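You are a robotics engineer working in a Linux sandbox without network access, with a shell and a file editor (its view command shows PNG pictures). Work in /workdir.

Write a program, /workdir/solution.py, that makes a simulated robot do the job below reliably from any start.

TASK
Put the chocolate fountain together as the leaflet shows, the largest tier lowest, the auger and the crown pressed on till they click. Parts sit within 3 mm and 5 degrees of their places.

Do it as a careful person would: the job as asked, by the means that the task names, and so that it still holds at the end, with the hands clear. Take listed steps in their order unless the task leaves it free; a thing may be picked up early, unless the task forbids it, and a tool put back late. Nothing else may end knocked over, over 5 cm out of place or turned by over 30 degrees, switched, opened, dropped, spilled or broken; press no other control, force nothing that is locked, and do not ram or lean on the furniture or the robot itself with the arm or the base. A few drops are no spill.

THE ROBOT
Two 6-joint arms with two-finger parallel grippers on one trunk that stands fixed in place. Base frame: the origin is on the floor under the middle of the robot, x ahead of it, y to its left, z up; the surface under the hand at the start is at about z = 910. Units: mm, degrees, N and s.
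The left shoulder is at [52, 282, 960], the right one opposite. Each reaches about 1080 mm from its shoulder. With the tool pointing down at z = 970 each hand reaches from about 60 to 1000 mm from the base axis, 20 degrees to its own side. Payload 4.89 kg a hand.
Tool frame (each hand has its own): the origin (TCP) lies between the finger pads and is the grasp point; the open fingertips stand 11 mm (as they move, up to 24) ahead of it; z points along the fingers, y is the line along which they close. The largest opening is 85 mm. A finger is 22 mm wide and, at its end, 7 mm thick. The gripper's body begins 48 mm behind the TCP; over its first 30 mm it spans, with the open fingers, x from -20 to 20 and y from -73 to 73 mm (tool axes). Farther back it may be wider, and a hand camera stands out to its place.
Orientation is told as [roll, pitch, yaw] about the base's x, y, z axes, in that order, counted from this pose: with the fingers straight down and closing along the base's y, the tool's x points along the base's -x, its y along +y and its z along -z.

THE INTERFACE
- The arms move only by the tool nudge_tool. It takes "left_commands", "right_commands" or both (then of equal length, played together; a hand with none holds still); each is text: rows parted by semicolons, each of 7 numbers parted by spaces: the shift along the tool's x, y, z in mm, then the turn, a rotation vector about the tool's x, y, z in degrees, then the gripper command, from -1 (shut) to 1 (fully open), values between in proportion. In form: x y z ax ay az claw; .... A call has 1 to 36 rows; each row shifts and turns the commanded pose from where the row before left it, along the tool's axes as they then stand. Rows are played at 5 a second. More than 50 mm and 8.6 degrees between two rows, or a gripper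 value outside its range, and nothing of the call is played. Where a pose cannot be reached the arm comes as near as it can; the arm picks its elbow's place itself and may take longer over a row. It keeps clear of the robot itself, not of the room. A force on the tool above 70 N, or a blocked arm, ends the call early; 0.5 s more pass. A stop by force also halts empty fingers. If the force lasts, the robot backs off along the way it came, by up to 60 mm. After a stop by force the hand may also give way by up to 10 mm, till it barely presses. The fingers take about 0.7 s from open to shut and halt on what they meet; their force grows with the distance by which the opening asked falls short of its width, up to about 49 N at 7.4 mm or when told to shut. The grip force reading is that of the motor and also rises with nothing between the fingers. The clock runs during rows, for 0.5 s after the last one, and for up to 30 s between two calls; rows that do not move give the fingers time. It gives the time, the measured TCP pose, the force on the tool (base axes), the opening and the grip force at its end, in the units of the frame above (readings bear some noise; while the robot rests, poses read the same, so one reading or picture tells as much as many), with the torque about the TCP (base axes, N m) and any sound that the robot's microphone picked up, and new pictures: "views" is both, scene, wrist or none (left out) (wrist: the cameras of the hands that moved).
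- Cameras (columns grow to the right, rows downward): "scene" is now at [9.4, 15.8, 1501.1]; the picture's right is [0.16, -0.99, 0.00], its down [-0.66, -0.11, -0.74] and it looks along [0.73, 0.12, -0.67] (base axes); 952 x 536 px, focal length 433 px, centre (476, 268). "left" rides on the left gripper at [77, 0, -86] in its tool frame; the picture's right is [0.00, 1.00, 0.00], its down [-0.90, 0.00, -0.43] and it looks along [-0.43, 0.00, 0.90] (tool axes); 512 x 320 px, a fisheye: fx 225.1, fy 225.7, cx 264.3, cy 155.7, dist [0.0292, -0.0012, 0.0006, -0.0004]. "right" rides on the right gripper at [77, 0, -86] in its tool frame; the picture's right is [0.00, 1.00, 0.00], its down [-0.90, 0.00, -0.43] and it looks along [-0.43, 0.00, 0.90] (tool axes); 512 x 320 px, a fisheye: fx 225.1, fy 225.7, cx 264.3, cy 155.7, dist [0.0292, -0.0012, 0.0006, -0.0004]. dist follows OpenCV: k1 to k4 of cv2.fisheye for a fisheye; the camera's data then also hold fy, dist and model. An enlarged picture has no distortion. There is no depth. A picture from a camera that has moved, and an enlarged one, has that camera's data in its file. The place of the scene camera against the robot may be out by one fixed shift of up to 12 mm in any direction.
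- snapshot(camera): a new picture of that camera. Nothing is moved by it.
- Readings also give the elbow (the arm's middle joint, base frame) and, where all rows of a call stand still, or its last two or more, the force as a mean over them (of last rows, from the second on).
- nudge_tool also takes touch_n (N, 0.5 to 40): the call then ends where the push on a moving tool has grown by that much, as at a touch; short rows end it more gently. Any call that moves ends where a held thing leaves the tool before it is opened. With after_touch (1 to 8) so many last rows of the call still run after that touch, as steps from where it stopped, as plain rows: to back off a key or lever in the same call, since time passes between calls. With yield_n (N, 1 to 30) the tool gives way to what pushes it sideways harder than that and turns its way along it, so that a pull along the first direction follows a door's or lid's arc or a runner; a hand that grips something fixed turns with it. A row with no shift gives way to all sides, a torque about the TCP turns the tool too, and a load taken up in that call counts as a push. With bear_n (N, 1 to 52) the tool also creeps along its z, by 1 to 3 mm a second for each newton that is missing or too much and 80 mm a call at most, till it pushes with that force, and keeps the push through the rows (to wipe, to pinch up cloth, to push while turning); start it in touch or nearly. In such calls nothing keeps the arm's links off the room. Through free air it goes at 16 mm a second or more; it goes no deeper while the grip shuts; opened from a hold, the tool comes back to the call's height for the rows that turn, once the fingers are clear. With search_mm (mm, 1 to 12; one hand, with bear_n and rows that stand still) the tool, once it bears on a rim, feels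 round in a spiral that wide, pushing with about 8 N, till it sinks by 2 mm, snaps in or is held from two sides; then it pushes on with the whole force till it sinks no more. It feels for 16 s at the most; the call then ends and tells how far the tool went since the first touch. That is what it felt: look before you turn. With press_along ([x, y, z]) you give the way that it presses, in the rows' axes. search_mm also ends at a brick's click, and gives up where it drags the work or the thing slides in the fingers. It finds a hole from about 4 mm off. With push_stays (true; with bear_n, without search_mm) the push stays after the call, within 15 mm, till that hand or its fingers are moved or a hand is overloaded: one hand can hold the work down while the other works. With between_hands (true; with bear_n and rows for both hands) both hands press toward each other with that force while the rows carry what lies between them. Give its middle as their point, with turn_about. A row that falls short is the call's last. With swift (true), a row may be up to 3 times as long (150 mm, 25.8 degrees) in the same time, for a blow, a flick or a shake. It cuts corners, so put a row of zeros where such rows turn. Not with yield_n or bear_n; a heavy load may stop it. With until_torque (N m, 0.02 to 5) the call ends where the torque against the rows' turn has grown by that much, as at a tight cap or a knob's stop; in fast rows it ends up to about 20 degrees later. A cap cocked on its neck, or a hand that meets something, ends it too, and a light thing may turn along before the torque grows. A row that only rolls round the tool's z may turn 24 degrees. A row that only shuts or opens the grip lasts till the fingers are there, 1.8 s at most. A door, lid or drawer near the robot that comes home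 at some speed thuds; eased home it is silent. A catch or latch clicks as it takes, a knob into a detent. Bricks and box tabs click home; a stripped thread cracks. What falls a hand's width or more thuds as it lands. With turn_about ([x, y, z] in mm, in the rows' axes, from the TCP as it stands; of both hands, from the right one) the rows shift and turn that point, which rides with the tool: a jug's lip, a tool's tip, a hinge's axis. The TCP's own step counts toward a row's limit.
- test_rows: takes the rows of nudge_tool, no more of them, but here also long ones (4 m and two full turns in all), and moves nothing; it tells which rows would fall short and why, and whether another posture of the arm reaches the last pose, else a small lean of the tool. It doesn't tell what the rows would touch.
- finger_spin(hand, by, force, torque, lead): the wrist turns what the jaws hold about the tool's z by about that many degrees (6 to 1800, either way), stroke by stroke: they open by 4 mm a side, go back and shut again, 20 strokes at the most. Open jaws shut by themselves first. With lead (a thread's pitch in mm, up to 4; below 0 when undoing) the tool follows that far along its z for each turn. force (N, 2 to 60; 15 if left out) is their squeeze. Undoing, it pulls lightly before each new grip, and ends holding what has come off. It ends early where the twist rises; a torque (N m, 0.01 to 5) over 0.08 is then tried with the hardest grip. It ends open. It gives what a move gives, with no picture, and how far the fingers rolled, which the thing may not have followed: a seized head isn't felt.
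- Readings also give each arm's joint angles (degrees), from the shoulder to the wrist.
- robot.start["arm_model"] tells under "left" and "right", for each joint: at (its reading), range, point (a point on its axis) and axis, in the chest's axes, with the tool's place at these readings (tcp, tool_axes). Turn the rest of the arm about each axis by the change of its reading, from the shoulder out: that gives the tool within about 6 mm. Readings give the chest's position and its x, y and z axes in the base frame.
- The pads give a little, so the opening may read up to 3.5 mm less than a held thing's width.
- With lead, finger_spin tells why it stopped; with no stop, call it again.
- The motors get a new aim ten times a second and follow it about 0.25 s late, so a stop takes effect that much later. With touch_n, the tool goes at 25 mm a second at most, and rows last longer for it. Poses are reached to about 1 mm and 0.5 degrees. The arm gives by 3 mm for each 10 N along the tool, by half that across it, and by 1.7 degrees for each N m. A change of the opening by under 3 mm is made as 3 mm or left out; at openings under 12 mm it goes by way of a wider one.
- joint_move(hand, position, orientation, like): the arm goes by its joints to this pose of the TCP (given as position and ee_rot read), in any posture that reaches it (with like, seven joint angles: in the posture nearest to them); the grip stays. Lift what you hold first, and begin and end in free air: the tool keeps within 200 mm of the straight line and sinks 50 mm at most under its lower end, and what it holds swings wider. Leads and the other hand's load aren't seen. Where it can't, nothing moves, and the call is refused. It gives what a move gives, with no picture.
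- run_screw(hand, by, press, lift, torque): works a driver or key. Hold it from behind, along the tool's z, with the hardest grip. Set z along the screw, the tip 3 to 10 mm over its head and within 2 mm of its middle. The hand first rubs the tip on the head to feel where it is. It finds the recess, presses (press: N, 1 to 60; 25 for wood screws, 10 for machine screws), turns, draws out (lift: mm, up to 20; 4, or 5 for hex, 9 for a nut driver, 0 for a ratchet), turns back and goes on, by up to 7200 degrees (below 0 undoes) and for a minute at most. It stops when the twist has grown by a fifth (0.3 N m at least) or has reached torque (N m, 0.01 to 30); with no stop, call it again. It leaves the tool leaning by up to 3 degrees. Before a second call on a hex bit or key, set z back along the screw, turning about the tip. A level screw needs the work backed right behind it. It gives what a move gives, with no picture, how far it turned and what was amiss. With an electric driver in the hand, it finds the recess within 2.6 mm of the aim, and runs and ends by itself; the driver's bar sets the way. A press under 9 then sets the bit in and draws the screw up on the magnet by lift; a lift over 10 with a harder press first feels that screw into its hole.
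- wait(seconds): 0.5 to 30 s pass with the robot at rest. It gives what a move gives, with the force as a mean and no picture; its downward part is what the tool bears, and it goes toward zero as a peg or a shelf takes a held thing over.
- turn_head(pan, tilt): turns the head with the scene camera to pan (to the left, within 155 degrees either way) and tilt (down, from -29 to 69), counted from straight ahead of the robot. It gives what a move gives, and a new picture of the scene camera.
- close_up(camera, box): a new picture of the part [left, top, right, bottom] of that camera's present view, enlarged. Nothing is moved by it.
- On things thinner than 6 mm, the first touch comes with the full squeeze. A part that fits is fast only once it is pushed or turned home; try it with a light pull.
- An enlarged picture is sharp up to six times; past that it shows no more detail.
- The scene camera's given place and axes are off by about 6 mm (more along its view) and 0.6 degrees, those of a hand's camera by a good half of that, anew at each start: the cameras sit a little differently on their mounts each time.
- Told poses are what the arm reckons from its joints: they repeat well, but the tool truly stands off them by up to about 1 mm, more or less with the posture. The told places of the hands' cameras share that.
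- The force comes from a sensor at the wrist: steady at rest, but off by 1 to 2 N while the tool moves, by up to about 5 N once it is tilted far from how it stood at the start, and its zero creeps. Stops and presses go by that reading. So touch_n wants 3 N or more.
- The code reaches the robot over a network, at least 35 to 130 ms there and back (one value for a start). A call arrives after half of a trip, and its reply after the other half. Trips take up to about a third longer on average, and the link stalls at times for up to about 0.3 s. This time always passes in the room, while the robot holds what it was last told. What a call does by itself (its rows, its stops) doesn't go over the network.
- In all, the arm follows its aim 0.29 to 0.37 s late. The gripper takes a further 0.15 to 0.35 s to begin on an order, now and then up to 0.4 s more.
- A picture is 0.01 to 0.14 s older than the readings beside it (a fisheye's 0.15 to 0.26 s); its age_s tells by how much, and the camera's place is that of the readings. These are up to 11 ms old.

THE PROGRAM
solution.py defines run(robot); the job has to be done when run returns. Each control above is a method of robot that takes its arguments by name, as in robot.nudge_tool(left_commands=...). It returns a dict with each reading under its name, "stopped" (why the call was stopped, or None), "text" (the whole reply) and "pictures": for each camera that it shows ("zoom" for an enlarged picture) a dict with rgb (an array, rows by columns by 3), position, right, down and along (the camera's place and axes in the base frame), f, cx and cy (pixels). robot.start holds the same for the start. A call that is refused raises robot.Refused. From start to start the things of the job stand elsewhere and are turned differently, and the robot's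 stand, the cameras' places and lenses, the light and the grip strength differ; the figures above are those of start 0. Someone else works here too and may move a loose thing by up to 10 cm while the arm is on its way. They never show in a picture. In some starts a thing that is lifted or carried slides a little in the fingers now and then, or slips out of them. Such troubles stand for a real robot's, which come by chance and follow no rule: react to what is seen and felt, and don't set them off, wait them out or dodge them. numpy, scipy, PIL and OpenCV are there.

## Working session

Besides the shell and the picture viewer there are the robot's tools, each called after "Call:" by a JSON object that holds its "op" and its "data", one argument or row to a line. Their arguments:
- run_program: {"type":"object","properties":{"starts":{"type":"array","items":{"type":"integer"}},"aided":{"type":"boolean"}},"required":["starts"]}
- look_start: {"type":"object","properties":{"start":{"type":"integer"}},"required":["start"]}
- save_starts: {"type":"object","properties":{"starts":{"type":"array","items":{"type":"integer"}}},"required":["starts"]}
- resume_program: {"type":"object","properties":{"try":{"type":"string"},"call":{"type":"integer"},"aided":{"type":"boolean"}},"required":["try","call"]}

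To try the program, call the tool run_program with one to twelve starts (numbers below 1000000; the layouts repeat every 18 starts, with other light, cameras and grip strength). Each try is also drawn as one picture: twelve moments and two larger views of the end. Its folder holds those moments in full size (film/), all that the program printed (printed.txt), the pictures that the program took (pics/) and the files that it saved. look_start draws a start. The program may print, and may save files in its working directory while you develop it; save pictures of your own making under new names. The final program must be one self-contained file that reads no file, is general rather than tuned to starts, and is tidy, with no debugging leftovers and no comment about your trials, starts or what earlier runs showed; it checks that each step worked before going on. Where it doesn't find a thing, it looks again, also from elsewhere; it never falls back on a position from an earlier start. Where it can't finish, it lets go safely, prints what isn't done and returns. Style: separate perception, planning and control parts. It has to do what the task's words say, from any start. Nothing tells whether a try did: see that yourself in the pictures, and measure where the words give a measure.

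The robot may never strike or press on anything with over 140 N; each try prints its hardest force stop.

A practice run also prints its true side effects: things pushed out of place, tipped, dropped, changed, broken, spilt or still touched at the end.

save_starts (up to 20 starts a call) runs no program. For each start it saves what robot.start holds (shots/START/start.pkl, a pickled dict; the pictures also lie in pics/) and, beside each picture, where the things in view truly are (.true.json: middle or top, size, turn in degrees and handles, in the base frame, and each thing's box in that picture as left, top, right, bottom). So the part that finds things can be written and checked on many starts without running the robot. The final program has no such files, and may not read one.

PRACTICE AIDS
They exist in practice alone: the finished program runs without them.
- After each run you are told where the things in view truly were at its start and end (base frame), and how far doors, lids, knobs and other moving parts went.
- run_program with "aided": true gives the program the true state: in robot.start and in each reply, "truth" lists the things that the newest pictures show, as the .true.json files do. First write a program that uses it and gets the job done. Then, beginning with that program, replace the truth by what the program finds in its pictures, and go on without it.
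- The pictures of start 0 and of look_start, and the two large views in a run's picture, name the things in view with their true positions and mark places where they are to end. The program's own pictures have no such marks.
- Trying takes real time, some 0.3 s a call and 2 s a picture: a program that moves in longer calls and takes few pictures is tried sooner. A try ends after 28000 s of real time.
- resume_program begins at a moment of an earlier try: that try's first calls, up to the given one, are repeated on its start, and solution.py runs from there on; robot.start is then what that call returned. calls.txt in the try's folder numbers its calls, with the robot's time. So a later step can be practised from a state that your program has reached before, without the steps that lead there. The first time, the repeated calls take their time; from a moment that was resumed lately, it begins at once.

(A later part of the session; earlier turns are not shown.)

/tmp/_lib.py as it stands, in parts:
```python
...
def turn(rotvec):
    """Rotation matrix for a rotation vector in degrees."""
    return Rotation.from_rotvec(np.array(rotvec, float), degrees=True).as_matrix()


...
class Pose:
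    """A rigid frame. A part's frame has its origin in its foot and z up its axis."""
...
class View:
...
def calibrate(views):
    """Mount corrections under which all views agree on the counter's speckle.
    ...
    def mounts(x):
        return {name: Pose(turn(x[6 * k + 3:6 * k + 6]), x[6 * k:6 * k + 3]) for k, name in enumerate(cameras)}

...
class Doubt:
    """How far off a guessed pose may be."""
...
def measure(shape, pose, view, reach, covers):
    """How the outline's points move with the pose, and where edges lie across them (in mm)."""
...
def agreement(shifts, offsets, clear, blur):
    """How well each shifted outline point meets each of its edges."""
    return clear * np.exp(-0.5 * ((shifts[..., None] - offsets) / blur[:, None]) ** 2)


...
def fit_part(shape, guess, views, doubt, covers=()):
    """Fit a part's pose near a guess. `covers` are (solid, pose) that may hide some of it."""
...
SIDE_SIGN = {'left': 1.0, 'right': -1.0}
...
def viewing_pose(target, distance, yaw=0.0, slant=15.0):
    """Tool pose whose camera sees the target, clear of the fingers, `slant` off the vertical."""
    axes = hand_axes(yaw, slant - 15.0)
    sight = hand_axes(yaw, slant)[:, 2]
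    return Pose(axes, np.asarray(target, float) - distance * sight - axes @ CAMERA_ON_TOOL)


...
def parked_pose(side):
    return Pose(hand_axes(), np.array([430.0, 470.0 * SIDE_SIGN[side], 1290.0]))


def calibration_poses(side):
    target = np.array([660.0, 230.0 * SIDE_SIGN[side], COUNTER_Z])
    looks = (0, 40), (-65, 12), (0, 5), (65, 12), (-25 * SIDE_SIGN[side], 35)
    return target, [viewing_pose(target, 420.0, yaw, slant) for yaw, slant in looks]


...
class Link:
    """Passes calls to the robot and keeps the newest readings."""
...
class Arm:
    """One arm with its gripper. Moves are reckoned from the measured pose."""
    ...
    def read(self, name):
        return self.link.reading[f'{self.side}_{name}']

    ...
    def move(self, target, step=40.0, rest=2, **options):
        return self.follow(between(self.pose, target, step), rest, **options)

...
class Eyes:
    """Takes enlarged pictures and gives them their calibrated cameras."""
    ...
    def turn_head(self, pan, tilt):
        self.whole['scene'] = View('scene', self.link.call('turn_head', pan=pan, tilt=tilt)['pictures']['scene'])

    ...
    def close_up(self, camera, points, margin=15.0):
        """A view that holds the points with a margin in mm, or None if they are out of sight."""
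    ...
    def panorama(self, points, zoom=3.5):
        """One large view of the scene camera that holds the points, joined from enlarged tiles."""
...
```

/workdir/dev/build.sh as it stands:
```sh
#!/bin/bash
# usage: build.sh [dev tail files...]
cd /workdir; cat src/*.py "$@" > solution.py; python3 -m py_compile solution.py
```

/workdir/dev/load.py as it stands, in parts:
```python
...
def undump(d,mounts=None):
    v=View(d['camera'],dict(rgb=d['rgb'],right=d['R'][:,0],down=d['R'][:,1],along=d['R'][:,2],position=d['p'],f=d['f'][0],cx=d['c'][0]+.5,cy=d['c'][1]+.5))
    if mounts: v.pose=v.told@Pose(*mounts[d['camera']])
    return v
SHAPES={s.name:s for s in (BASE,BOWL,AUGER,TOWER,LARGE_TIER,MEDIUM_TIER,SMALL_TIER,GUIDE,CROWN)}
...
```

View /workdir/pics/a.png

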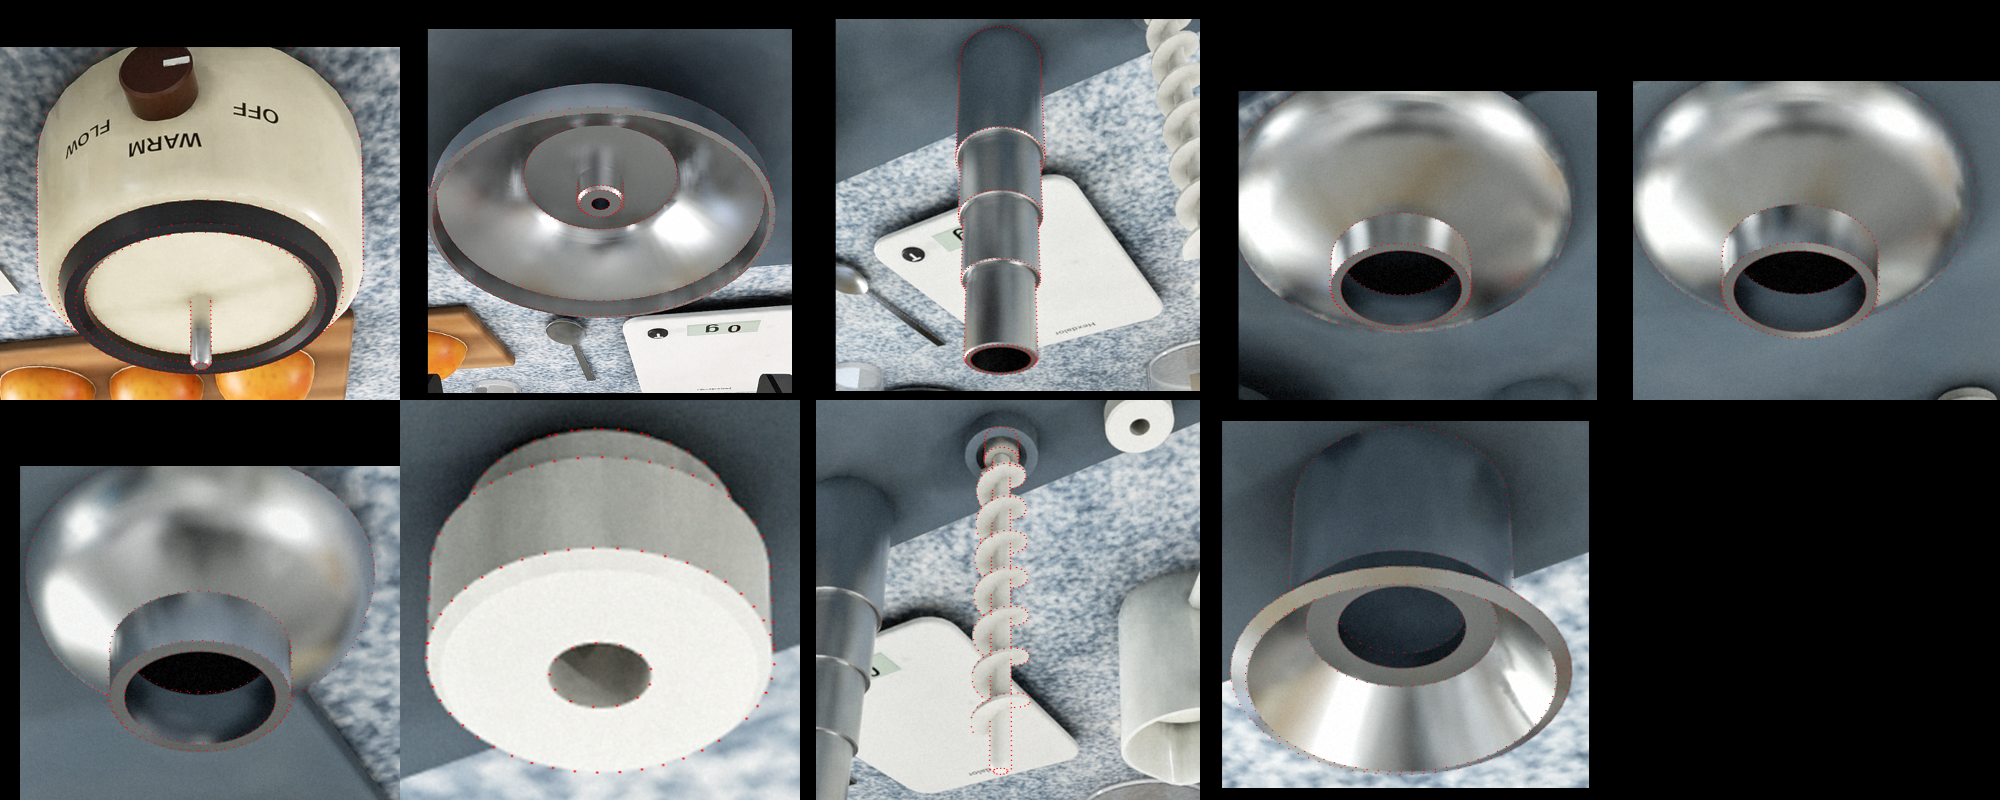

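```bash
cd /workdir; cat > dev/t6.py <<'EOF'
exec(open('/workdir/dev/load.py').read())
D=pickle.load(open('runs/009_start4/data.pkl','rb'))
import copy
def score(sh,items):
    tot=0;n=0
    for v,p in items:
        m=measure(sh,p,v,2.0,())
        a=agreement(np.zeros(len(m[0])),m[1],m[2],m[3]*0.8).max(-1);tot+=a.sum();n+=len(a)
    return tot/n
def rebuilt(sh,c):
    s=type(sh)(sh.name,np.column_stack([c,sh.crisp]))
    for k in ('flight_radius','pitch','flight_from','flight_to','flight_thickness'):
        if k in sh.__dict__: setattr(s,k,getattr(sh,k))
    return s
for n,t in D['truth'].items():
    sh=SHAPES[n];vs=[undump(d,D['mounts']) for d in D['looks'][n]]
    foot=np.array([*t['centre'][:2],t['foot_top_z'][0]],float)
    if n=='base': foot[0]+=4
    f=max([fit_part(sh,Pose(turn([0,0,s]),foot),vs,Doubt(2,.3,.2)) for s in (range(0,360,30) if sh.spins else [0])],key=lambda f:f.match)
    for it in range(2):
        items=[(v,fit_part(sh,f.pose,[v],Doubt(.25,.15,.05)).pose) for v in vs]
        s0=score(sh,items)
        if sh.spins:
            for k,g in (('flight_radius',.2),('flight_thickness',.3),('pitch',.05),('flight_from',.4)):
                v0=getattr(sh,k);r=[]
                for d in np.arange(-3,4)*g:
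                    setattr(sh,k,v0+d);r.append(score(sh,items))
                setattr(sh,k,v0+(np.argmax(r)-3)*g);print('   ',k,getattr(sh,k),np.array(r))
        for k in range(len(sh.corners)):
            if sh.corners[k,0]==0: continue
            best=(score(sh,items)+0.002,0,0)
            big=2.5 if not sh.crisp[k] and sh.corners[k,0]>25 else 1
            for dr,dh in itertools.product((-.3,-.15,0,.15,.3),(-.6,-.3,0,.3,.6)):
                c=sh.corners.copy();c[k]+=(dr*big,dh*big)
                best=max(best,(score(rebuilt(sh,c),items),dr*big,dh*big))
            c=sh.corners.copy();c[k]+=best[1:];sh=rebuilt(sh,c)
        print(n,'%.3f -> %.3f'%(s0,score(sh,items)),flush=True)
    print('   ',' '.join('(%.1f,%.1f)%s'%(*a,'' if np.allclose(a,b) else '<-(%.1f,%.1f)'%tuple(b)) for a,b in zip(sh.corners,SHAPES[n].corners)),flush=True)
EOF
(OMP_NUM_THREADS=1 nohup python3 dev/t6.py > dev/t6.out 2>&1 &)
cat > dev/tail_survey.py <<'EOF'

import pickle
NAMES={'fountain motor base':'base','fountain bowl':'bowl','fountain tower':'tower','large tier':'large tier','medium tier':'medium tier','small tier':'small tier','auger guide':'guide','auger':'auger','fountain crown':'crown'}
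def dump(v): return dict(camera=v.camera,rgb=v.rgb,R=v.told.R,p=v.told.p,f=v.f,c=v.centre)
def run(robot):
    np.set_printoptions(precision=2,suppress=True,linewidth=200)
    link=Link(robot); arms={s:Arm(link,s) for s in SIDE_SIGN}; eyes=Eyes(link,arms)
    T={NAMES[t['name']]:t for t in robot.start['truth'] if t['name'] in NAMES}
    out={'truth':T}
    eyes.turn_head(0,42)
    views=[]
    for s in arms: arms[s].move(parked_pose(s),rest=0)
    for s,arm in arms.items():
        target,poses=calibration_poses(s)
        for p in poses:
            arm.move(p,rest=3)
            views.append(eyes.close_up(s,target,200))
        arm.move(parked_pose(s))
    pano=eyes.panorama(np.array(list(itertools.product((380,920),(-520,520),(910,1100)))))
    views.append(pano)
    out['cal']=[dump(v) for v in views]
    eyes.mounts,n=calibrate(views)
    print(n)
    out['mounts']={k:(m.R,m.p) for k,m in eyes.mounts.items()}
    out['looks']={}
    for n,t in T.items():
        if t['tilt']>0:
            c=np.array(t['centre']);s='left' if c[1]>0 else 'right';arm=arms[s]
            vs=[]
            for yaw,slant in ((0,12),(-50 if s=='left' else 40,25)):
                arm.move(viewing_pose(c,330,yaw,slant),rest=3)
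                vs.append(dump(eyes.close_up(s,c,max(t['size'])/2+40)))
            out['looks'][n]=vs
            arm.move(parked_pose(s),rest=0)
    pickle.dump(out,open('data.pkl','wb'))
EOF
dev/build.sh dev/tail_survey.py
```

```text
(no output)
```

Call:
{"op": "run_program", "data": {
  "starts": [18,19,20,21,23,24,25,26,29,31,33,35],
  "aided": true
}}

```text
start 18: the program ran to its end; ended at 73 s after 41 calls; force stops 0; side effects: none; picture: runs/010_start18/film.png
truly, at the start (base frame, mm): fountain motor base middle [603.0, -236.0, 960.0], turned -90.0 degrees; fountain bowl middle [546.0, -29.0, 941.0], turned -174.0 degrees; fountain tower middle [654.0, 155.0, 1009.0], turned -90.0 degrees; large tier middle [544.0, 163.0, 934.0], turned -90.0 degrees; medium tier middle [512.0, 347.0, 934.0], turned 61.0 degrees; small tier middle [523.0, 485.0, 932.0], turned 147.0 degrees; auger guide middle [703.0, 58.0, 922.0], turned 54.0 degrees; auger middle [654.0, 245.0, 1006.0], turned -90.0 degrees; fountain crown middle [656.0, 317.0, 938.0], turned -34.0 degrees; fountain parts board middle [584.0, 185.0, 922.0], turned -90.0 degrees; orange half middle [770.0, -204.0, 940.0], turned 90.0 degrees; kitchen scale tare button middle [764.0, 15.0, 929.0], slid to -0.0 (shut 0.0, open 2.0); orange half middle [782.0, -287.0, 940.0], turned 90.0 degrees
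truly, at the end (base frame, mm): fountain motor base middle [603.0, -236.0, 960.0], turned -90.0 degrees; fountain bowl middle [546.0, -29.0, 941.0], turned -174.0 degrees; fountain tower middle [654.0, 155.0, 1009.0], turned -90.0 degrees; large tier middle [544.0, 163.0, 934.0], turned -90.0 degrees; medium tier middle [512.0, 347.0, 934.0], turned 61.0 degrees; small tier middle [523.0, 485.0, 932.0], turned 147.0 degrees; auger guide middle [703.0, 58.0, 922.0], turned 54.0 degrees; auger middle [654.0, 245.0, 1006.0], turned -90.0 degrees; fountain crown middle [656.0, 317.0, 938.0], turned -34.0 degrees; leaflet middle [593.0, -553.0, 1043.0], turned -91.0 degrees
truly, parts that move: kitchen scale tare button slides from 0 (shut) to 2 (open) mm: -0 at the start, -0 to -0 on the way, -0 at the end; baking top drawer slides from 0 (shut) to 355 (open) mm: 0 at the start, 0 to 0 on the way, 0 at the end; mill crank turns from 0 (shut) to 360 (open) degrees: 0 at the start, 0 to 0 on the way, 0 at the end; mixing left drawer slides from 0 (shut) to 355 (open) mm: 0 at the start, 0 to 0 on the way, 0 at the end
{'left': 646, 'right': 1159, 'scene': 687}

start 19: the program ran to its end; ended at 62 s after 36 calls; force stops 0; side effects: none; picture: runs/010_start19/film.png
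truly, at the start (base frame, mm): fountain motor base middle [504.0, -374.0, 960.0], turned -93.0 degrees; fountain bowl middle [557.0, -175.0, 941.0], turned -63.0 degrees; fountain tower middle [758.0, -37.0, 949.0], turned -93.0 degrees; large tier middle [493.0, 16.0, 934.0], turned -91.0 degrees; medium tier middle [488.0, 156.0, 934.0], turned -91.0 degrees; small tier middle [484.0, 273.0, 934.0], turned -91.0 degrees; auger guide middle [608.0, 149.0, 928.0], turned 65.0 degrees; auger middle [605.0, 96.0, 1006.0], turned -91.0 degrees; fountain crown middle [582.0, 311.0, 938.0], turned 101.0 degrees; fountain parts board middle [533.0, 37.0, 922.0], turned -91.0 degrees; cream jug middle [760.0, 142.0, 960.0], turned 150.0 degrees; orange half middle [720.0, -354.0, 940.0], turned 90.0 degrees; bean cup middle [727.0, 340.0, 948.0], turned -180.0 degrees; orange half middle [732.0, -437.0, 940.0], turned 90.0 degrees; kitchen scale tare button middle [714.0, -135.0, 929.0], slid to -0.0 (shut 0.0, open 2.0); serving board middle [730.0, -437.0, 916.0], turned 90.0 degrees
truly, at the end (base frame, mm): fountain motor base middle [504.0, -374.0, 960.0], turned -93.0 degrees; fountain bowl middle [557.0, -175.0, 941.0], turned -63.0 degrees; fountain tower middle [758.0, -37.0, 949.0], turned -93.0 degrees; large tier middle [493.0, 16.0, 934.0], turned -91.0 degrees; medium tier middle [488.0, 156.0, 934.0], turned -91.0 degrees; small tier middle [484.0, 273.0, 934.0], turned -91.0 degrees; auger guide middle [608.0, 149.0, 928.0], turned 65.0 degrees; auger middle [605.0, 96.0, 1006.0], turned -91.0 degrees; fountain crown middle [582.0, 311.0, 938.0], turned 101.0 degrees; leaflet middle [529.0, -681.0, 1043.0], turned -88.0 degrees
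truly, parts that move: kitchen scale tare button slides from 0 (shut) to 2 (open) mm: -0 at the start, -0 to -0 on the way, -0 at the end; baking top drawer slides from 0 (shut) to 355 (open) mm: 0 at the start, 0 to 0 on the way, 0 at the end; mill crank turns from 0 (shut) to 360 (open) degrees: 0 at the start, 0 to 0 on the way, 0 at the end; press arm turns from -62 (shut) to 0 (open) degrees: -61.8 at the start, -61.8 to -61.8 on the way, -61.8 at the end
{'left': 1489, 'right': 951, 'scene': 850}

start 20: the program ran to its end; ended at 62 s after 36 calls; force stops 0; side effects: none; picture: runs/010_start20/film.png
truly, at the start (base frame, mm): fountain motor base middle [644.0, -227.0, 960.0], turned -93.0 degrees; fountain bowl middle [688.0, -36.0, 941.0], turned -90.0 degrees; fountain tower middle [757.0, 130.0, 1009.0], turned -90.0 degrees; large tier middle [647.0, 137.0, 934.0], turned -90.0 degrees; medium tier middle [638.0, 277.0, 934.0], turned -90.0 degrees; small tier middle [585.0, 440.0, 931.0], turned 145.0 degrees; auger guide middle [759.0, 270.0, 928.0], turned -169.0 degrees; auger middle [757.0, 220.0, 1006.0], turned -90.0 degrees; fountain crown middle [719.0, 413.0, 938.0], turned 61.0 degrees
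truly, at the end (base frame, mm): fountain motor base middle [644.0, -227.0, 960.0], turned -93.0 degrees; fountain bowl middle [688.0, -36.0, 941.0], turned -90.0 degrees; fountain tower middle [757.0, 130.0, 1009.0], turned -90.0 degrees; large tier middle [647.0, 137.0, 934.0], turned -90.0 degrees; medium tier middle [638.0, 277.0, 934.0], turned -90.0 degrees; small tier middle [585.0, 440.0, 931.0], turned 145.0 degrees; auger guide middle [759.0, 270.0, 928.0], turned -169.0 degrees; auger middle [757.0, 220.0, 1006.0], turned -90.0 degrees; fountain crown middle [719.0, 413.0, 938.0], turned 61.0 degrees; leaflet middle [684.0, -554.0, 1043.0], turned -92.0 degrees
truly, parts that move: kitchen scale tare button slides from 0 (shut) to 2 (open) mm: -0 at the start, -0 to -0 on the way, -0 at the end
{'left': 576, 'right': 641, 'scene': 442}

start 21: the program ran to its end; ended at 72 s after 41 calls; force stops 0; side effects: none; picture: runs/010_start21/film.png
truly, at the start (base frame, mm): fountain motor base middle [503.0, -278.0, 960.0], turned 2.0 degrees; fountain bowl middle [508.0, -99.0, 941.0], turned 176.0 degrees; fountain tower middle [742.0, 29.0, 949.0], turned 87.0 degrees; large tier middle [454.0, 94.0, 934.0], turned -15.0 degrees; medium tier middle [474.0, 239.0, 934.0], turned -90.0 degrees; small tier middle [418.0, 400.0, 931.0], turned 135.0 degrees; auger guide middle [625.0, 130.0, 928.0], turned 101.0 degrees; auger middle [592.0, 181.0, 1006.0], turned -90.0 degrees; fountain crown middle [576.0, 390.0, 938.0], turned 12.0 degrees; fountain parts board middle [523.0, 121.0, 922.0], turned -90.0 degrees; bean cup middle [727.0, 440.0, 948.0], turned -180.0 degrees; cream jug middle [760.0, 242.0, 960.0], turned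 150.0 degrees; orange half middle [720.0, -254.0, 940.0], turned 90.0 degrees; kitchen scale tare button middle [714.0, -35.0, 929.0], slid to -0.0 (shut 0.0, open 2.0); baking top drawer middle [589.0, 210.0, 764.0], slid to 0.0 (shut 0.0, open 355.0); orange half middle [732.0, -337.0, 940.0], turned 90.0 degrees
truly, at the end (base frame, mm): fountain motor base middle [503.0, -278.0, 960.0], turned 2.0 degrees; fountain bowl middle [508.0, -99.0, 941.0], turned 176.0 degrees; fountain tower middle [742.0, 29.0, 949.0], turned 87.0 degrees; large tier middle [454.0, 94.0, 934.0], turned -15.0 degrees; medium tier middle [474.0, 239.0, 934.0], turned -90.0 degrees; small tier middle [418.0, 400.0, 931.0], turned 135.0 degrees; auger guide middle [625.0, 130.0, 928.0], turned 101.0 degrees; auger middle [592.0, 181.0, 1006.0], turned -90.0 degrees; fountain crown middle [576.0, 390.0, 938.0], turned 12.0 degrees; leaflet middle [533.0, -617.0, 1043.0], turned -87.0 degrees
truly, parts that move: kitchen scale tare button slides from 0 (shut) to 2 (open) mm: -0 at the start, -0 to -0 on the way, -0 at the end; baking top drawer slides from 0 (shut) to 355 (open) mm: 0 at the start, 0 to 0 on the way, 0 at the end; mill crank turns from 0 (shut) to 360 (open) degrees: 0 at the start, 0 to 0 on the way, 0 at the end; mixing left drawer slides from 0 (shut) to 355 (open) mm: 0 at the start, 0 to 0 on the way, 0 at the end; press arm turns from -62 (shut) to 0 (open) degrees: -61.8 at the start, -61.8 to -61.8 on the way, -61.8 at the end
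{'left': 1117, 'right': 1312, 'scene': 819}

start 23: the program ran to its end; ended at 48 s after 31 calls; force stops 0; side effects: none; picture: runs/010_start23/film.png
truly, at the start (base frame, mm): fountain motor base middle [510.0, -374.0, 960.0], turned -92.0 degrees; fountain bowl middle [503.0, -169.0, 941.0], turned -3.0 degrees; fountain tower middle [631.0, -84.0, 1009.0], turned -26.0 degrees; large tier middle [502.0, 35.0, 934.0], turned -89.0 degrees; medium tier middle [492.0, 175.0, 934.0], turned -89.0 degrees; small tier middle [471.0, 314.0, 934.0], turned -165.0 degrees; auger guide middle [588.0, 207.0, 928.0], turned -18.0 degrees; auger middle [610.0, 119.0, 1006.0], turned -89.0 degrees; fountain crown middle [612.0, 303.0, 938.0], turned 73.0 degrees; fountain parts board middle [541.0, 58.0, 922.0], turned -89.0 degrees; cream jug middle [760.0, 142.0, 960.0], turned 150.0 degrees; bean cup middle [727.0, 340.0, 948.0], turned -180.0 degrees; baking top drawer middle [589.0, 110.0, 764.0], slid to 0.0 (shut 0.0, open 355.0)
truly, at the end (base frame, mm): fountain motor base middle [510.0, -374.0, 960.0], turned -92.0 degrees; fountain bowl middle [503.0, -169.0, 941.0], turned -3.0 degrees; fountain tower middle [631.0, -84.0, 1009.0], turned -26.0 degrees; large tier middle [502.0, 35.0, 934.0], turned -89.0 degrees; medium tier middle [492.0, 175.0, 934.0], turned -89.0 degrees; small tier middle [471.0, 314.0, 934.0], turned -165.0 degrees; auger guide middle [588.0, 207.0, 928.0], turned -18.0 degrees; auger middle [610.0, 119.0, 1006.0], turned -89.0 degrees; fountain crown middle [612.0, 303.0, 938.0], turned 73.0 degrees; leaflet middle [522.0, -709.0, 1043.0], turned -87.0 degrees
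truly, parts that move: baking top drawer slides from 0 (shut) to 355 (open) mm: 0 at the start, 0 to 0 on the way, 0 at the end; kitchen scale tare button slides from 0 (shut) to 2 (open) mm: -0 at the start, -0 to -0 on the way, -0 at the end; press arm turns from -62 (shut) to 0 (open) degrees: -61.8 at the start, -61.8 to -61.8 on the way, -61.8 at the end
{'left': 1067, 'right': 1207, 'scene': 861}

start 24: the program ran to its end; ended at 63 s after 36 calls; force stops 0; side effects: none; picture: runs/010_start24/film.png
truly, at the start (base frame, mm): fountain motor base middle [500.0, -421.0, 960.0], turned -93.0 degrees; fountain bowl middle [484.0, -210.0, 941.0], turned -90.0 degrees; fountain tower middle [587.0, -55.0, 1009.0], turned -13.0 degrees; large tier middle [444.0, -37.0, 934.0], turned -90.0 degrees; medium tier middle [404.0, 100.0, 934.0], turned -113.0 degrees; small tier middle [392.0, 260.0, 932.0], turned 150.0 degrees; auger guide middle [511.0, 290.0, 919.0], turned -118.0 degrees; auger middle [554.0, 45.0, 1006.0], turned -90.0 degrees; fountain crown middle [588.0, 129.0, 938.0], turned 179.0 degrees; kitchen scale tare button middle [664.0, -185.0, 929.0], slid to -0.0 (shut 0.0, open 2.0); orange half middle [670.0, -404.0, 940.0], turned 90.0 degrees; fountain parts board middle [484.0, -15.0, 922.0], turned -90.0 degrees; dessert spoon middle [739.0, -272.0, 914.0], turned 178.0 degrees; orange half middle [682.0, -487.0, 940.0], turned 90.0 degrees; kitchen scale middle [750.0, -130.0, 919.0], turned -90.0 degrees; serving board middle [680.0, -487.0, 916.0], turned 90.0 degrees
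truly, at the end (base frame, mm): fountain motor base middle [500.0, -421.0, 960.0], turned -93.0 degrees; fountain bowl middle [484.0, -210.0, 941.0], turned -90.0 degrees; fountain tower middle [587.0, -55.0, 1009.0], turned -13.0 degrees; large tier middle [444.0, -37.0, 934.0], turned -90.0 degrees; medium tier middle [404.0, 100.0, 934.0], turned -113.0 degrees; small tier middle [392.0, 260.0, 932.0], turned 150.0 degrees; auger guide middle [511.0, 290.0, 919.0], turned -118.0 degrees; auger middle [554.0, 45.0, 1006.0], turned -90.0 degrees; fountain crown middle [588.0, 129.0, 938.0], turned 179.0 degrees; leaflet middle [481.0, -731.0, 1043.0], turned -88.0 degrees; orange half middle [670.0, -404.0, 940.0], turned 90.0 degrees; orange half middle [682.0, -487.0, 940.0], turned 90.0 degrees; orange half middle [670.0, -570.0, 940.0], turned 90.0 degrees
truly, parts that move: kitchen scale tare button slides from 0 (shut) to 2 (open) mm: -0 at the start, -0 to -0 on the way, -0 at the end; mill crank turns from 0 (shut) to 360 (open) degrees: 0 at the start, 0 to 0 on the way, 0 at the end; grounds drawer slides from 0 (shut) to 80 (open) mm: 0 at the start, 0 to 0 on the way, 0 at the end; press arm turns from -62 (shut) to 0 (open) degrees: -61.8 at the start, -61.8 to -61.8 on the way, -61.8 at the end; reamer turns from 0 (shut) to 360 (open) degrees: 0 at the start, 0 to 0 on the way, 0 at the end
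{'left': 1811, 'right': 1352, 'scene': 1121}

start 25: the program ran to its end; ended at 75 s after 41 calls; force stops 0; side effects: none; picture: runs/010_start25/film.png
truly, at the start (base frame, mm): fountain motor base middle [610.0, -358.0, 960.0], turned -80.0 degrees; fountain bowl middle [517.0, -152.0, 941.0], turned 19.0 degrees; fountain tower middle [807.0, 75.0, 932.0], turned 68.0 degrees; large tier middle [530.0, 22.0, 934.0], turned -90.0 degrees; medium tier middle [521.0, 162.0, 934.0], turned -90.0 degrees; small tier middle [513.0, 339.0, 933.0], turned 0.0 degrees; auger guide middle [673.0, 198.0, 928.0], turned 51.0 degrees; auger middle [640.0, 105.0, 1006.0], turned -90.0 degrees; fountain crown middle [648.0, 298.0, 938.0], turned 60.0 degrees; fountain parts board middle [570.0, 45.0, 922.0], turned -90.0 degrees; cream jug middle [810.0, 142.0, 960.0], turned 150.0 degrees
truly, at the end (base frame, mm): fountain motor base middle [610.0, -358.0, 960.0], turned -80.0 degrees; fountain bowl middle [517.0, -152.0, 941.0], turned 19.0 degrees; fountain tower middle [807.0, 75.0, 932.0], turned 68.0 degrees; large tier middle [530.0, 22.0, 934.0], turned -90.0 degrees; medium tier middle [521.0, 162.0, 934.0], turned -90.0 degrees; small tier middle [513.0, 339.0, 933.0], turned 0.0 degrees; auger guide middle [673.0, 198.0, 928.0], turned 51.0 degrees; auger middle [640.0, 105.0, 1006.0], turned -90.0 degrees; fountain crown middle [648.0, 298.0, 938.0], turned 60.0 degrees; leaflet middle [586.0, -675.0, 1043.0], turned -88.0 degrees
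truly, parts that move: mill crank turns from 0 (shut) to 360 (open) degrees: 0 at the start, 0 to 0 on the way, 0 at the end; kitchen scale tare button slides from 0 (shut) to 2 (open) mm: -0 at the start, -0 to -0 on the way, -0 at the end; baking top drawer slides from 0 (shut) to 355 (open) mm: 0 at the start, 0 to 0 on the way, 0 at the end
{'left': 1209, 'right': 1045, 'scene': 841}

start 26: the program ran to its end; ended at 63 s after 36 calls; force stops 0; side effects: none; picture: runs/010_start26/film.png
truly, at the start (base frame, mm): fountain motor base middle [524.0, -434.0, 960.0], turned -5.0 degrees; fountain bowl middle [568.0, -232.0, 941.0], turned -92.0 degrees; fountain tower middle [795.0, -116.0, 949.0], turned 93.0 degrees; large tier middle [534.0, -58.0, 934.0], turned -92.0 degrees; medium tier middle [502.0, 77.0, 934.0], turned 85.0 degrees; small tier middle [536.0, 219.0, 934.0], turned -119.0 degrees; auger guide middle [616.0, 102.0, 928.0], turned 16.0 degrees; auger middle [647.0, 20.0, 1006.0], turned -92.0 degrees; fountain crown middle [672.0, 217.0, 938.0], turned 179.0 degrees; fountain parts board middle [575.0, -37.0, 922.0], turned -92.0 degrees; orange half middle [770.0, -404.0, 940.0], turned 90.0 degrees; cream jug middle [810.0, 92.0, 960.0], turned 150.0 degrees; bean cup middle [777.0, 290.0, 948.0], turned -180.0 degrees
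truly, at the end (base frame, mm): fountain motor base middle [524.0, -434.0, 960.0], turned -5.0 degrees; fountain bowl middle [568.0, -232.0, 941.0], turned -92.0 degrees; fountain tower middle [795.0, -116.0, 949.0], turned 93.0 degrees; large tier middle [534.0, -58.0, 934.0], turned -92.0 degrees; medium tier middle [502.0, 77.0, 934.0], turned 85.0 degrees; small tier middle [536.0, 219.0, 934.0], turned -119.0 degrees; auger guide middle [616.0, 102.0, 928.0], turned 16.0 degrees; auger middle [647.0, 20.0, 1006.0], turned -92.0 degrees; fountain crown middle [672.0, 217.0, 938.0], turned 179.0 degrees
truly, parts that move: kitchen scale tare button slides from 0 (shut) to 2 (open) mm: -0 at the start, -0 to -0 on the way, -0 at the end
{'left': 1828, 'right': 1027, 'scene': 1018}

start 29: the program ran to its end; ended at 72 s after 41 calls; force stops 0; side effects: none; picture: runs/010_start29/film.png
truly, at the start (base frame, mm): fountain motor base middle [573.0, -378.0, 960.0], turned -90.0 degrees; fountain bowl middle [560.0, -194.0, 941.0], turned 87.0 degrees; fountain tower middle [684.0, -67.0, 1009.0], turned -103.0 degrees; large tier middle [544.0, 13.0, 934.0], turned -90.0 degrees; medium tier middle [557.0, 150.0, 934.0], turned 106.0 degrees; small tier middle [495.0, 336.0, 931.0], turned 20.0 degrees; auger guide middle [702.0, 13.0, 923.0], turned 84.0 degrees; auger middle [654.0, 95.0, 1006.0], turned -90.0 degrees; fountain crown middle [632.0, 303.0, 938.0], turned 83.0 degrees; fountain parts board middle [584.0, 35.0, 922.0], turned -90.0 degrees; cream jug middle [810.0, 142.0, 960.0], turned 150.0 degrees; bean cup middle [777.0, 340.0, 948.0], turned -180.0 degrees; orange half middle [770.0, -354.0, 940.0], turned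 90.0 degrees; orange half middle [782.0, -437.0, 940.0], turned 90.0 degrees; baking top drawer middle [639.0, 110.0, 764.0], slid to 0.0 (shut 0.0, open 355.0)
truly, at the end (base frame, mm): fountain motor base middle [573.0, -378.0, 960.0], turned -90.0 degrees; fountain bowl middle [560.0, -194.0, 941.0], turned 87.0 degrees; fountain tower middle [684.0, -67.0, 1009.0], turned -103.0 degrees; large tier middle [544.0, 13.0, 934.0], turned -90.0 degrees; medium tier middle [557.0, 150.0, 934.0], turned 106.0 degrees; small tier middle [495.0, 336.0, 931.0], turned 20.0 degrees; auger guide middle [702.0, 13.0, 923.0], turned 84.0 degrees; auger middle [654.0, 95.0, 1006.0], turned -90.0 degrees; fountain crown middle [632.0, 303.0, 938.0], turned 83.0 degrees; leaflet middle [580.0, -718.0, 1043.0], turned -91.0 degrees
truly, parts that move: baking top drawer slides from 0 (shut) to 355 (open) mm: 0 at the start, 0 to 0 on the way, 0 at the end; mill crank turns from 0 (shut) to 360 (open) degrees: 0 at the start, 0 to 0 on the way, 0 at the end; kitchen scale tare button slides from 0 (shut) to 2 (open) mm: -0 at the start, -0 to -0 on the way, -0 at the end
{'left': 1400, 'right': 917, 'scene': 859}

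start 31: the program ran to its end; ended at 63 s after 36 calls; force stops 0; side effects: none; picture: runs/010_start31/film.png
truly, at the start (base frame, mm): fountain motor base middle [662.0, -342.0, 960.0], turned -85.0 degrees; fountain bowl middle [573.0, -131.0, 941.0], turned -172.0 degrees; fountain tower middle [859.0, -25.0, 950.0], turned 88.0 degrees; large tier middle [586.0, 39.0, 934.0], turned -92.0 degrees; medium tier middle [581.0, 215.0, 934.0], turned -90.0 degrees; small tier middle [565.0, 337.0, 934.0], turned 10.0 degrees; auger guide middle [678.0, 157.0, 928.0], turned 86.0 degrees; auger middle [699.0, 116.0, 1006.0], turned -92.0 degrees; fountain crown middle [724.0, 339.0, 938.0], turned 90.0 degrees; fountain parts board middle [626.0, 59.0, 922.0], turned -92.0 degrees
truly, at the end (base frame, mm): fountain motor base middle [662.0, -342.0, 960.0], turned -85.0 degrees; fountain bowl middle [573.0, -131.0, 941.0], turned -172.0 degrees; fountain tower middle [859.0, -25.0, 950.0], turned 88.0 degrees; large tier middle [586.0, 39.0, 934.0], turned -92.0 degrees; medium tier middle [581.0, 215.0, 934.0], turned -90.0 degrees; small tier middle [565.0, 337.0, 934.0], turned 10.0 degrees; auger guide middle [678.0, 157.0, 928.0], turned 86.0 degrees; auger middle [699.0, 116.0, 1006.0], turned -92.0 degrees; fountain crown middle [724.0, 339.0, 938.0], turned 90.0 degrees; leaflet middle [634.0, -673.0, 1043.0], turned -92.0 degrees
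truly, parts that move: mill crank turns from 0 (shut) to 360 (open) degrees: 0 at the start, 0 to 0 on the way, 0 at the end; kitchen scale tare button slides from 0 (shut) to 2 (open) mm: -0 at the start, -0 to -0 on the way, -0 at the end
{'left': 1150, 'right': 1114, 'scene': 876}

start 33: the program ran to its end; ended at 64 s after 38 calls; force stops 0; side effects: none; picture: runs/010_start33/film.png
truly, at the start (base frame, mm): fountain motor base middle [501.0, -349.0, 960.0], turned 11.0 degrees; fountain bowl middle [521.0, -148.0, 941.0], turned -89.0 degrees; fountain tower middle [588.0, 54.0, 1009.0], turned 108.0 degrees; large tier middle [479.0, 24.0, 934.0], turned -89.0 degrees; medium tier middle [469.0, 164.0, 934.0], turned -89.0 degrees; small tier middle [469.0, 328.0, 934.0], turned 139.0 degrees; auger guide middle [642.0, 221.0, 924.0], turned -88.0 degrees; auger middle [588.0, 108.0, 1006.0], turned -89.0 degrees; fountain crown middle [597.0, 325.0, 938.0], turned 135.0 degrees; fountain parts board middle [519.0, 47.0, 922.0], turned -89.0 degrees; bean cup middle [727.0, 340.0, 948.0], turned -180.0 degrees; cream jug middle [760.0, 142.0, 960.0], turned 150.0 degrees; kitchen scale tare button middle [714.0, -135.0, 929.0], slid to -0.0 (shut 0.0, open 2.0); orange half middle [720.0, -354.0, 940.0], turned 90.0 degrees
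truly, at the end (base frame, mm): fountain motor base middle [501.0, -349.0, 960.0], turned 11.0 degrees; fountain bowl middle [521.0, -148.0, 941.0], turned -89.0 degrees; fountain tower middle [588.0, 54.0, 1009.0], turned 108.0 degrees; large tier middle [479.0, 24.0, 934.0], turned -89.0 degrees; medium tier middle [469.0, 164.0, 934.0], turned -89.0 degrees; small tier middle [469.0, 328.0, 934.0], turned 139.0 degrees; auger guide middle [642.0, 221.0, 924.0], turned -88.0 degrees; auger middle [588.0, 108.0, 1006.0], turned -89.0 degrees; fountain crown middle [597.0, 325.0, 938.0], turned 135.0 degrees; leaflet middle [542.0, -692.0, 1043.0], turned -88.0 degrees
truly, parts that move: kitchen scale tare button slides from 0 (shut) to 2 (open) mm: -0 at the start, -0 to -0 on the way, -0 at the end; baking top drawer slides from 0 (shut) to 355 (open) mm: 0 at the start, 0 to 0 on the way, 0 at the end; mill crank turns from 0 (shut) to 360 (open) degrees: 0 at the start, 0 to 0 on the way, 0 at the end; press arm turns from -62 (shut) to 0 (open) degrees: -61.8 at the start, -61.8 to -61.8 on the way, -61.8 at the end
{'left': 1510, 'right': 1373, 'scene': 979}

start 35: the program ran to its end; ended at 63 s after 36 calls; force stops 0; side effects: none; picture: runs/010_start35/film.png
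truly, at the start (base frame, mm): fountain motor base middle [673.0, -281.0, 960.0], turned -85.0 degrees; fountain bowl middle [701.0, -66.0, 941.0], turned 46.0 degrees; fountain tower middle [762.0, 138.0, 1009.0], turned -16.0 degrees; large tier middle [625.0, 130.0, 934.0], turned -5.0 degrees; medium tier middle [623.0, 258.0, 934.0], turned -89.0 degrees; small tier middle [627.0, 394.0, 934.0], turned 93.0 degrees; auger guide middle [719.0, 310.0, 928.0], turned -57.0 degrees; auger middle [742.0, 201.0, 1006.0], turned -89.0 degrees; fountain crown middle [726.0, 445.0, 934.0], turned 17.0 degrees; fountain parts board middle [673.0, 140.0, 922.0], turned -89.0 degrees
truly, at the end (base frame, mm): fountain motor base middle [673.0, -281.0, 960.0], turned -85.0 degrees; fountain bowl middle [701.0, -66.0, 941.0], turned 46.0 degrees; fountain tower middle [762.0, 138.0, 1009.0], turned -16.0 degrees; large tier middle [625.0, 130.0, 934.0], turned -5.0 degrees; medium tier middle [623.0, 258.0, 934.0], turned -89.0 degrees; small tier middle [627.0, 394.0, 934.0], turned 93.0 degrees; auger guide middle [719.0, 310.0, 928.0], turned -57.0 degrees; auger middle [742.0, 201.0, 1006.0], turned -89.0 degrees; fountain crown middle [726.0, 445.0, 934.0], turned 17.0 degrees; leaflet middle [682.0, -637.0, 1043.0], turned -89.0 degrees
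truly, parts that move: kitchen scale tare button slides from 0 (shut) to 2 (open) mm: -0 at the start, -0 to -0 on the way, -0 at the end; mill crank turns from 0 (shut) to 360 (open) degrees: 0 at the start, 0 to 0 on the way, 0 at the end
{'left': 583, 'right': 979, 'scene': 598}
```

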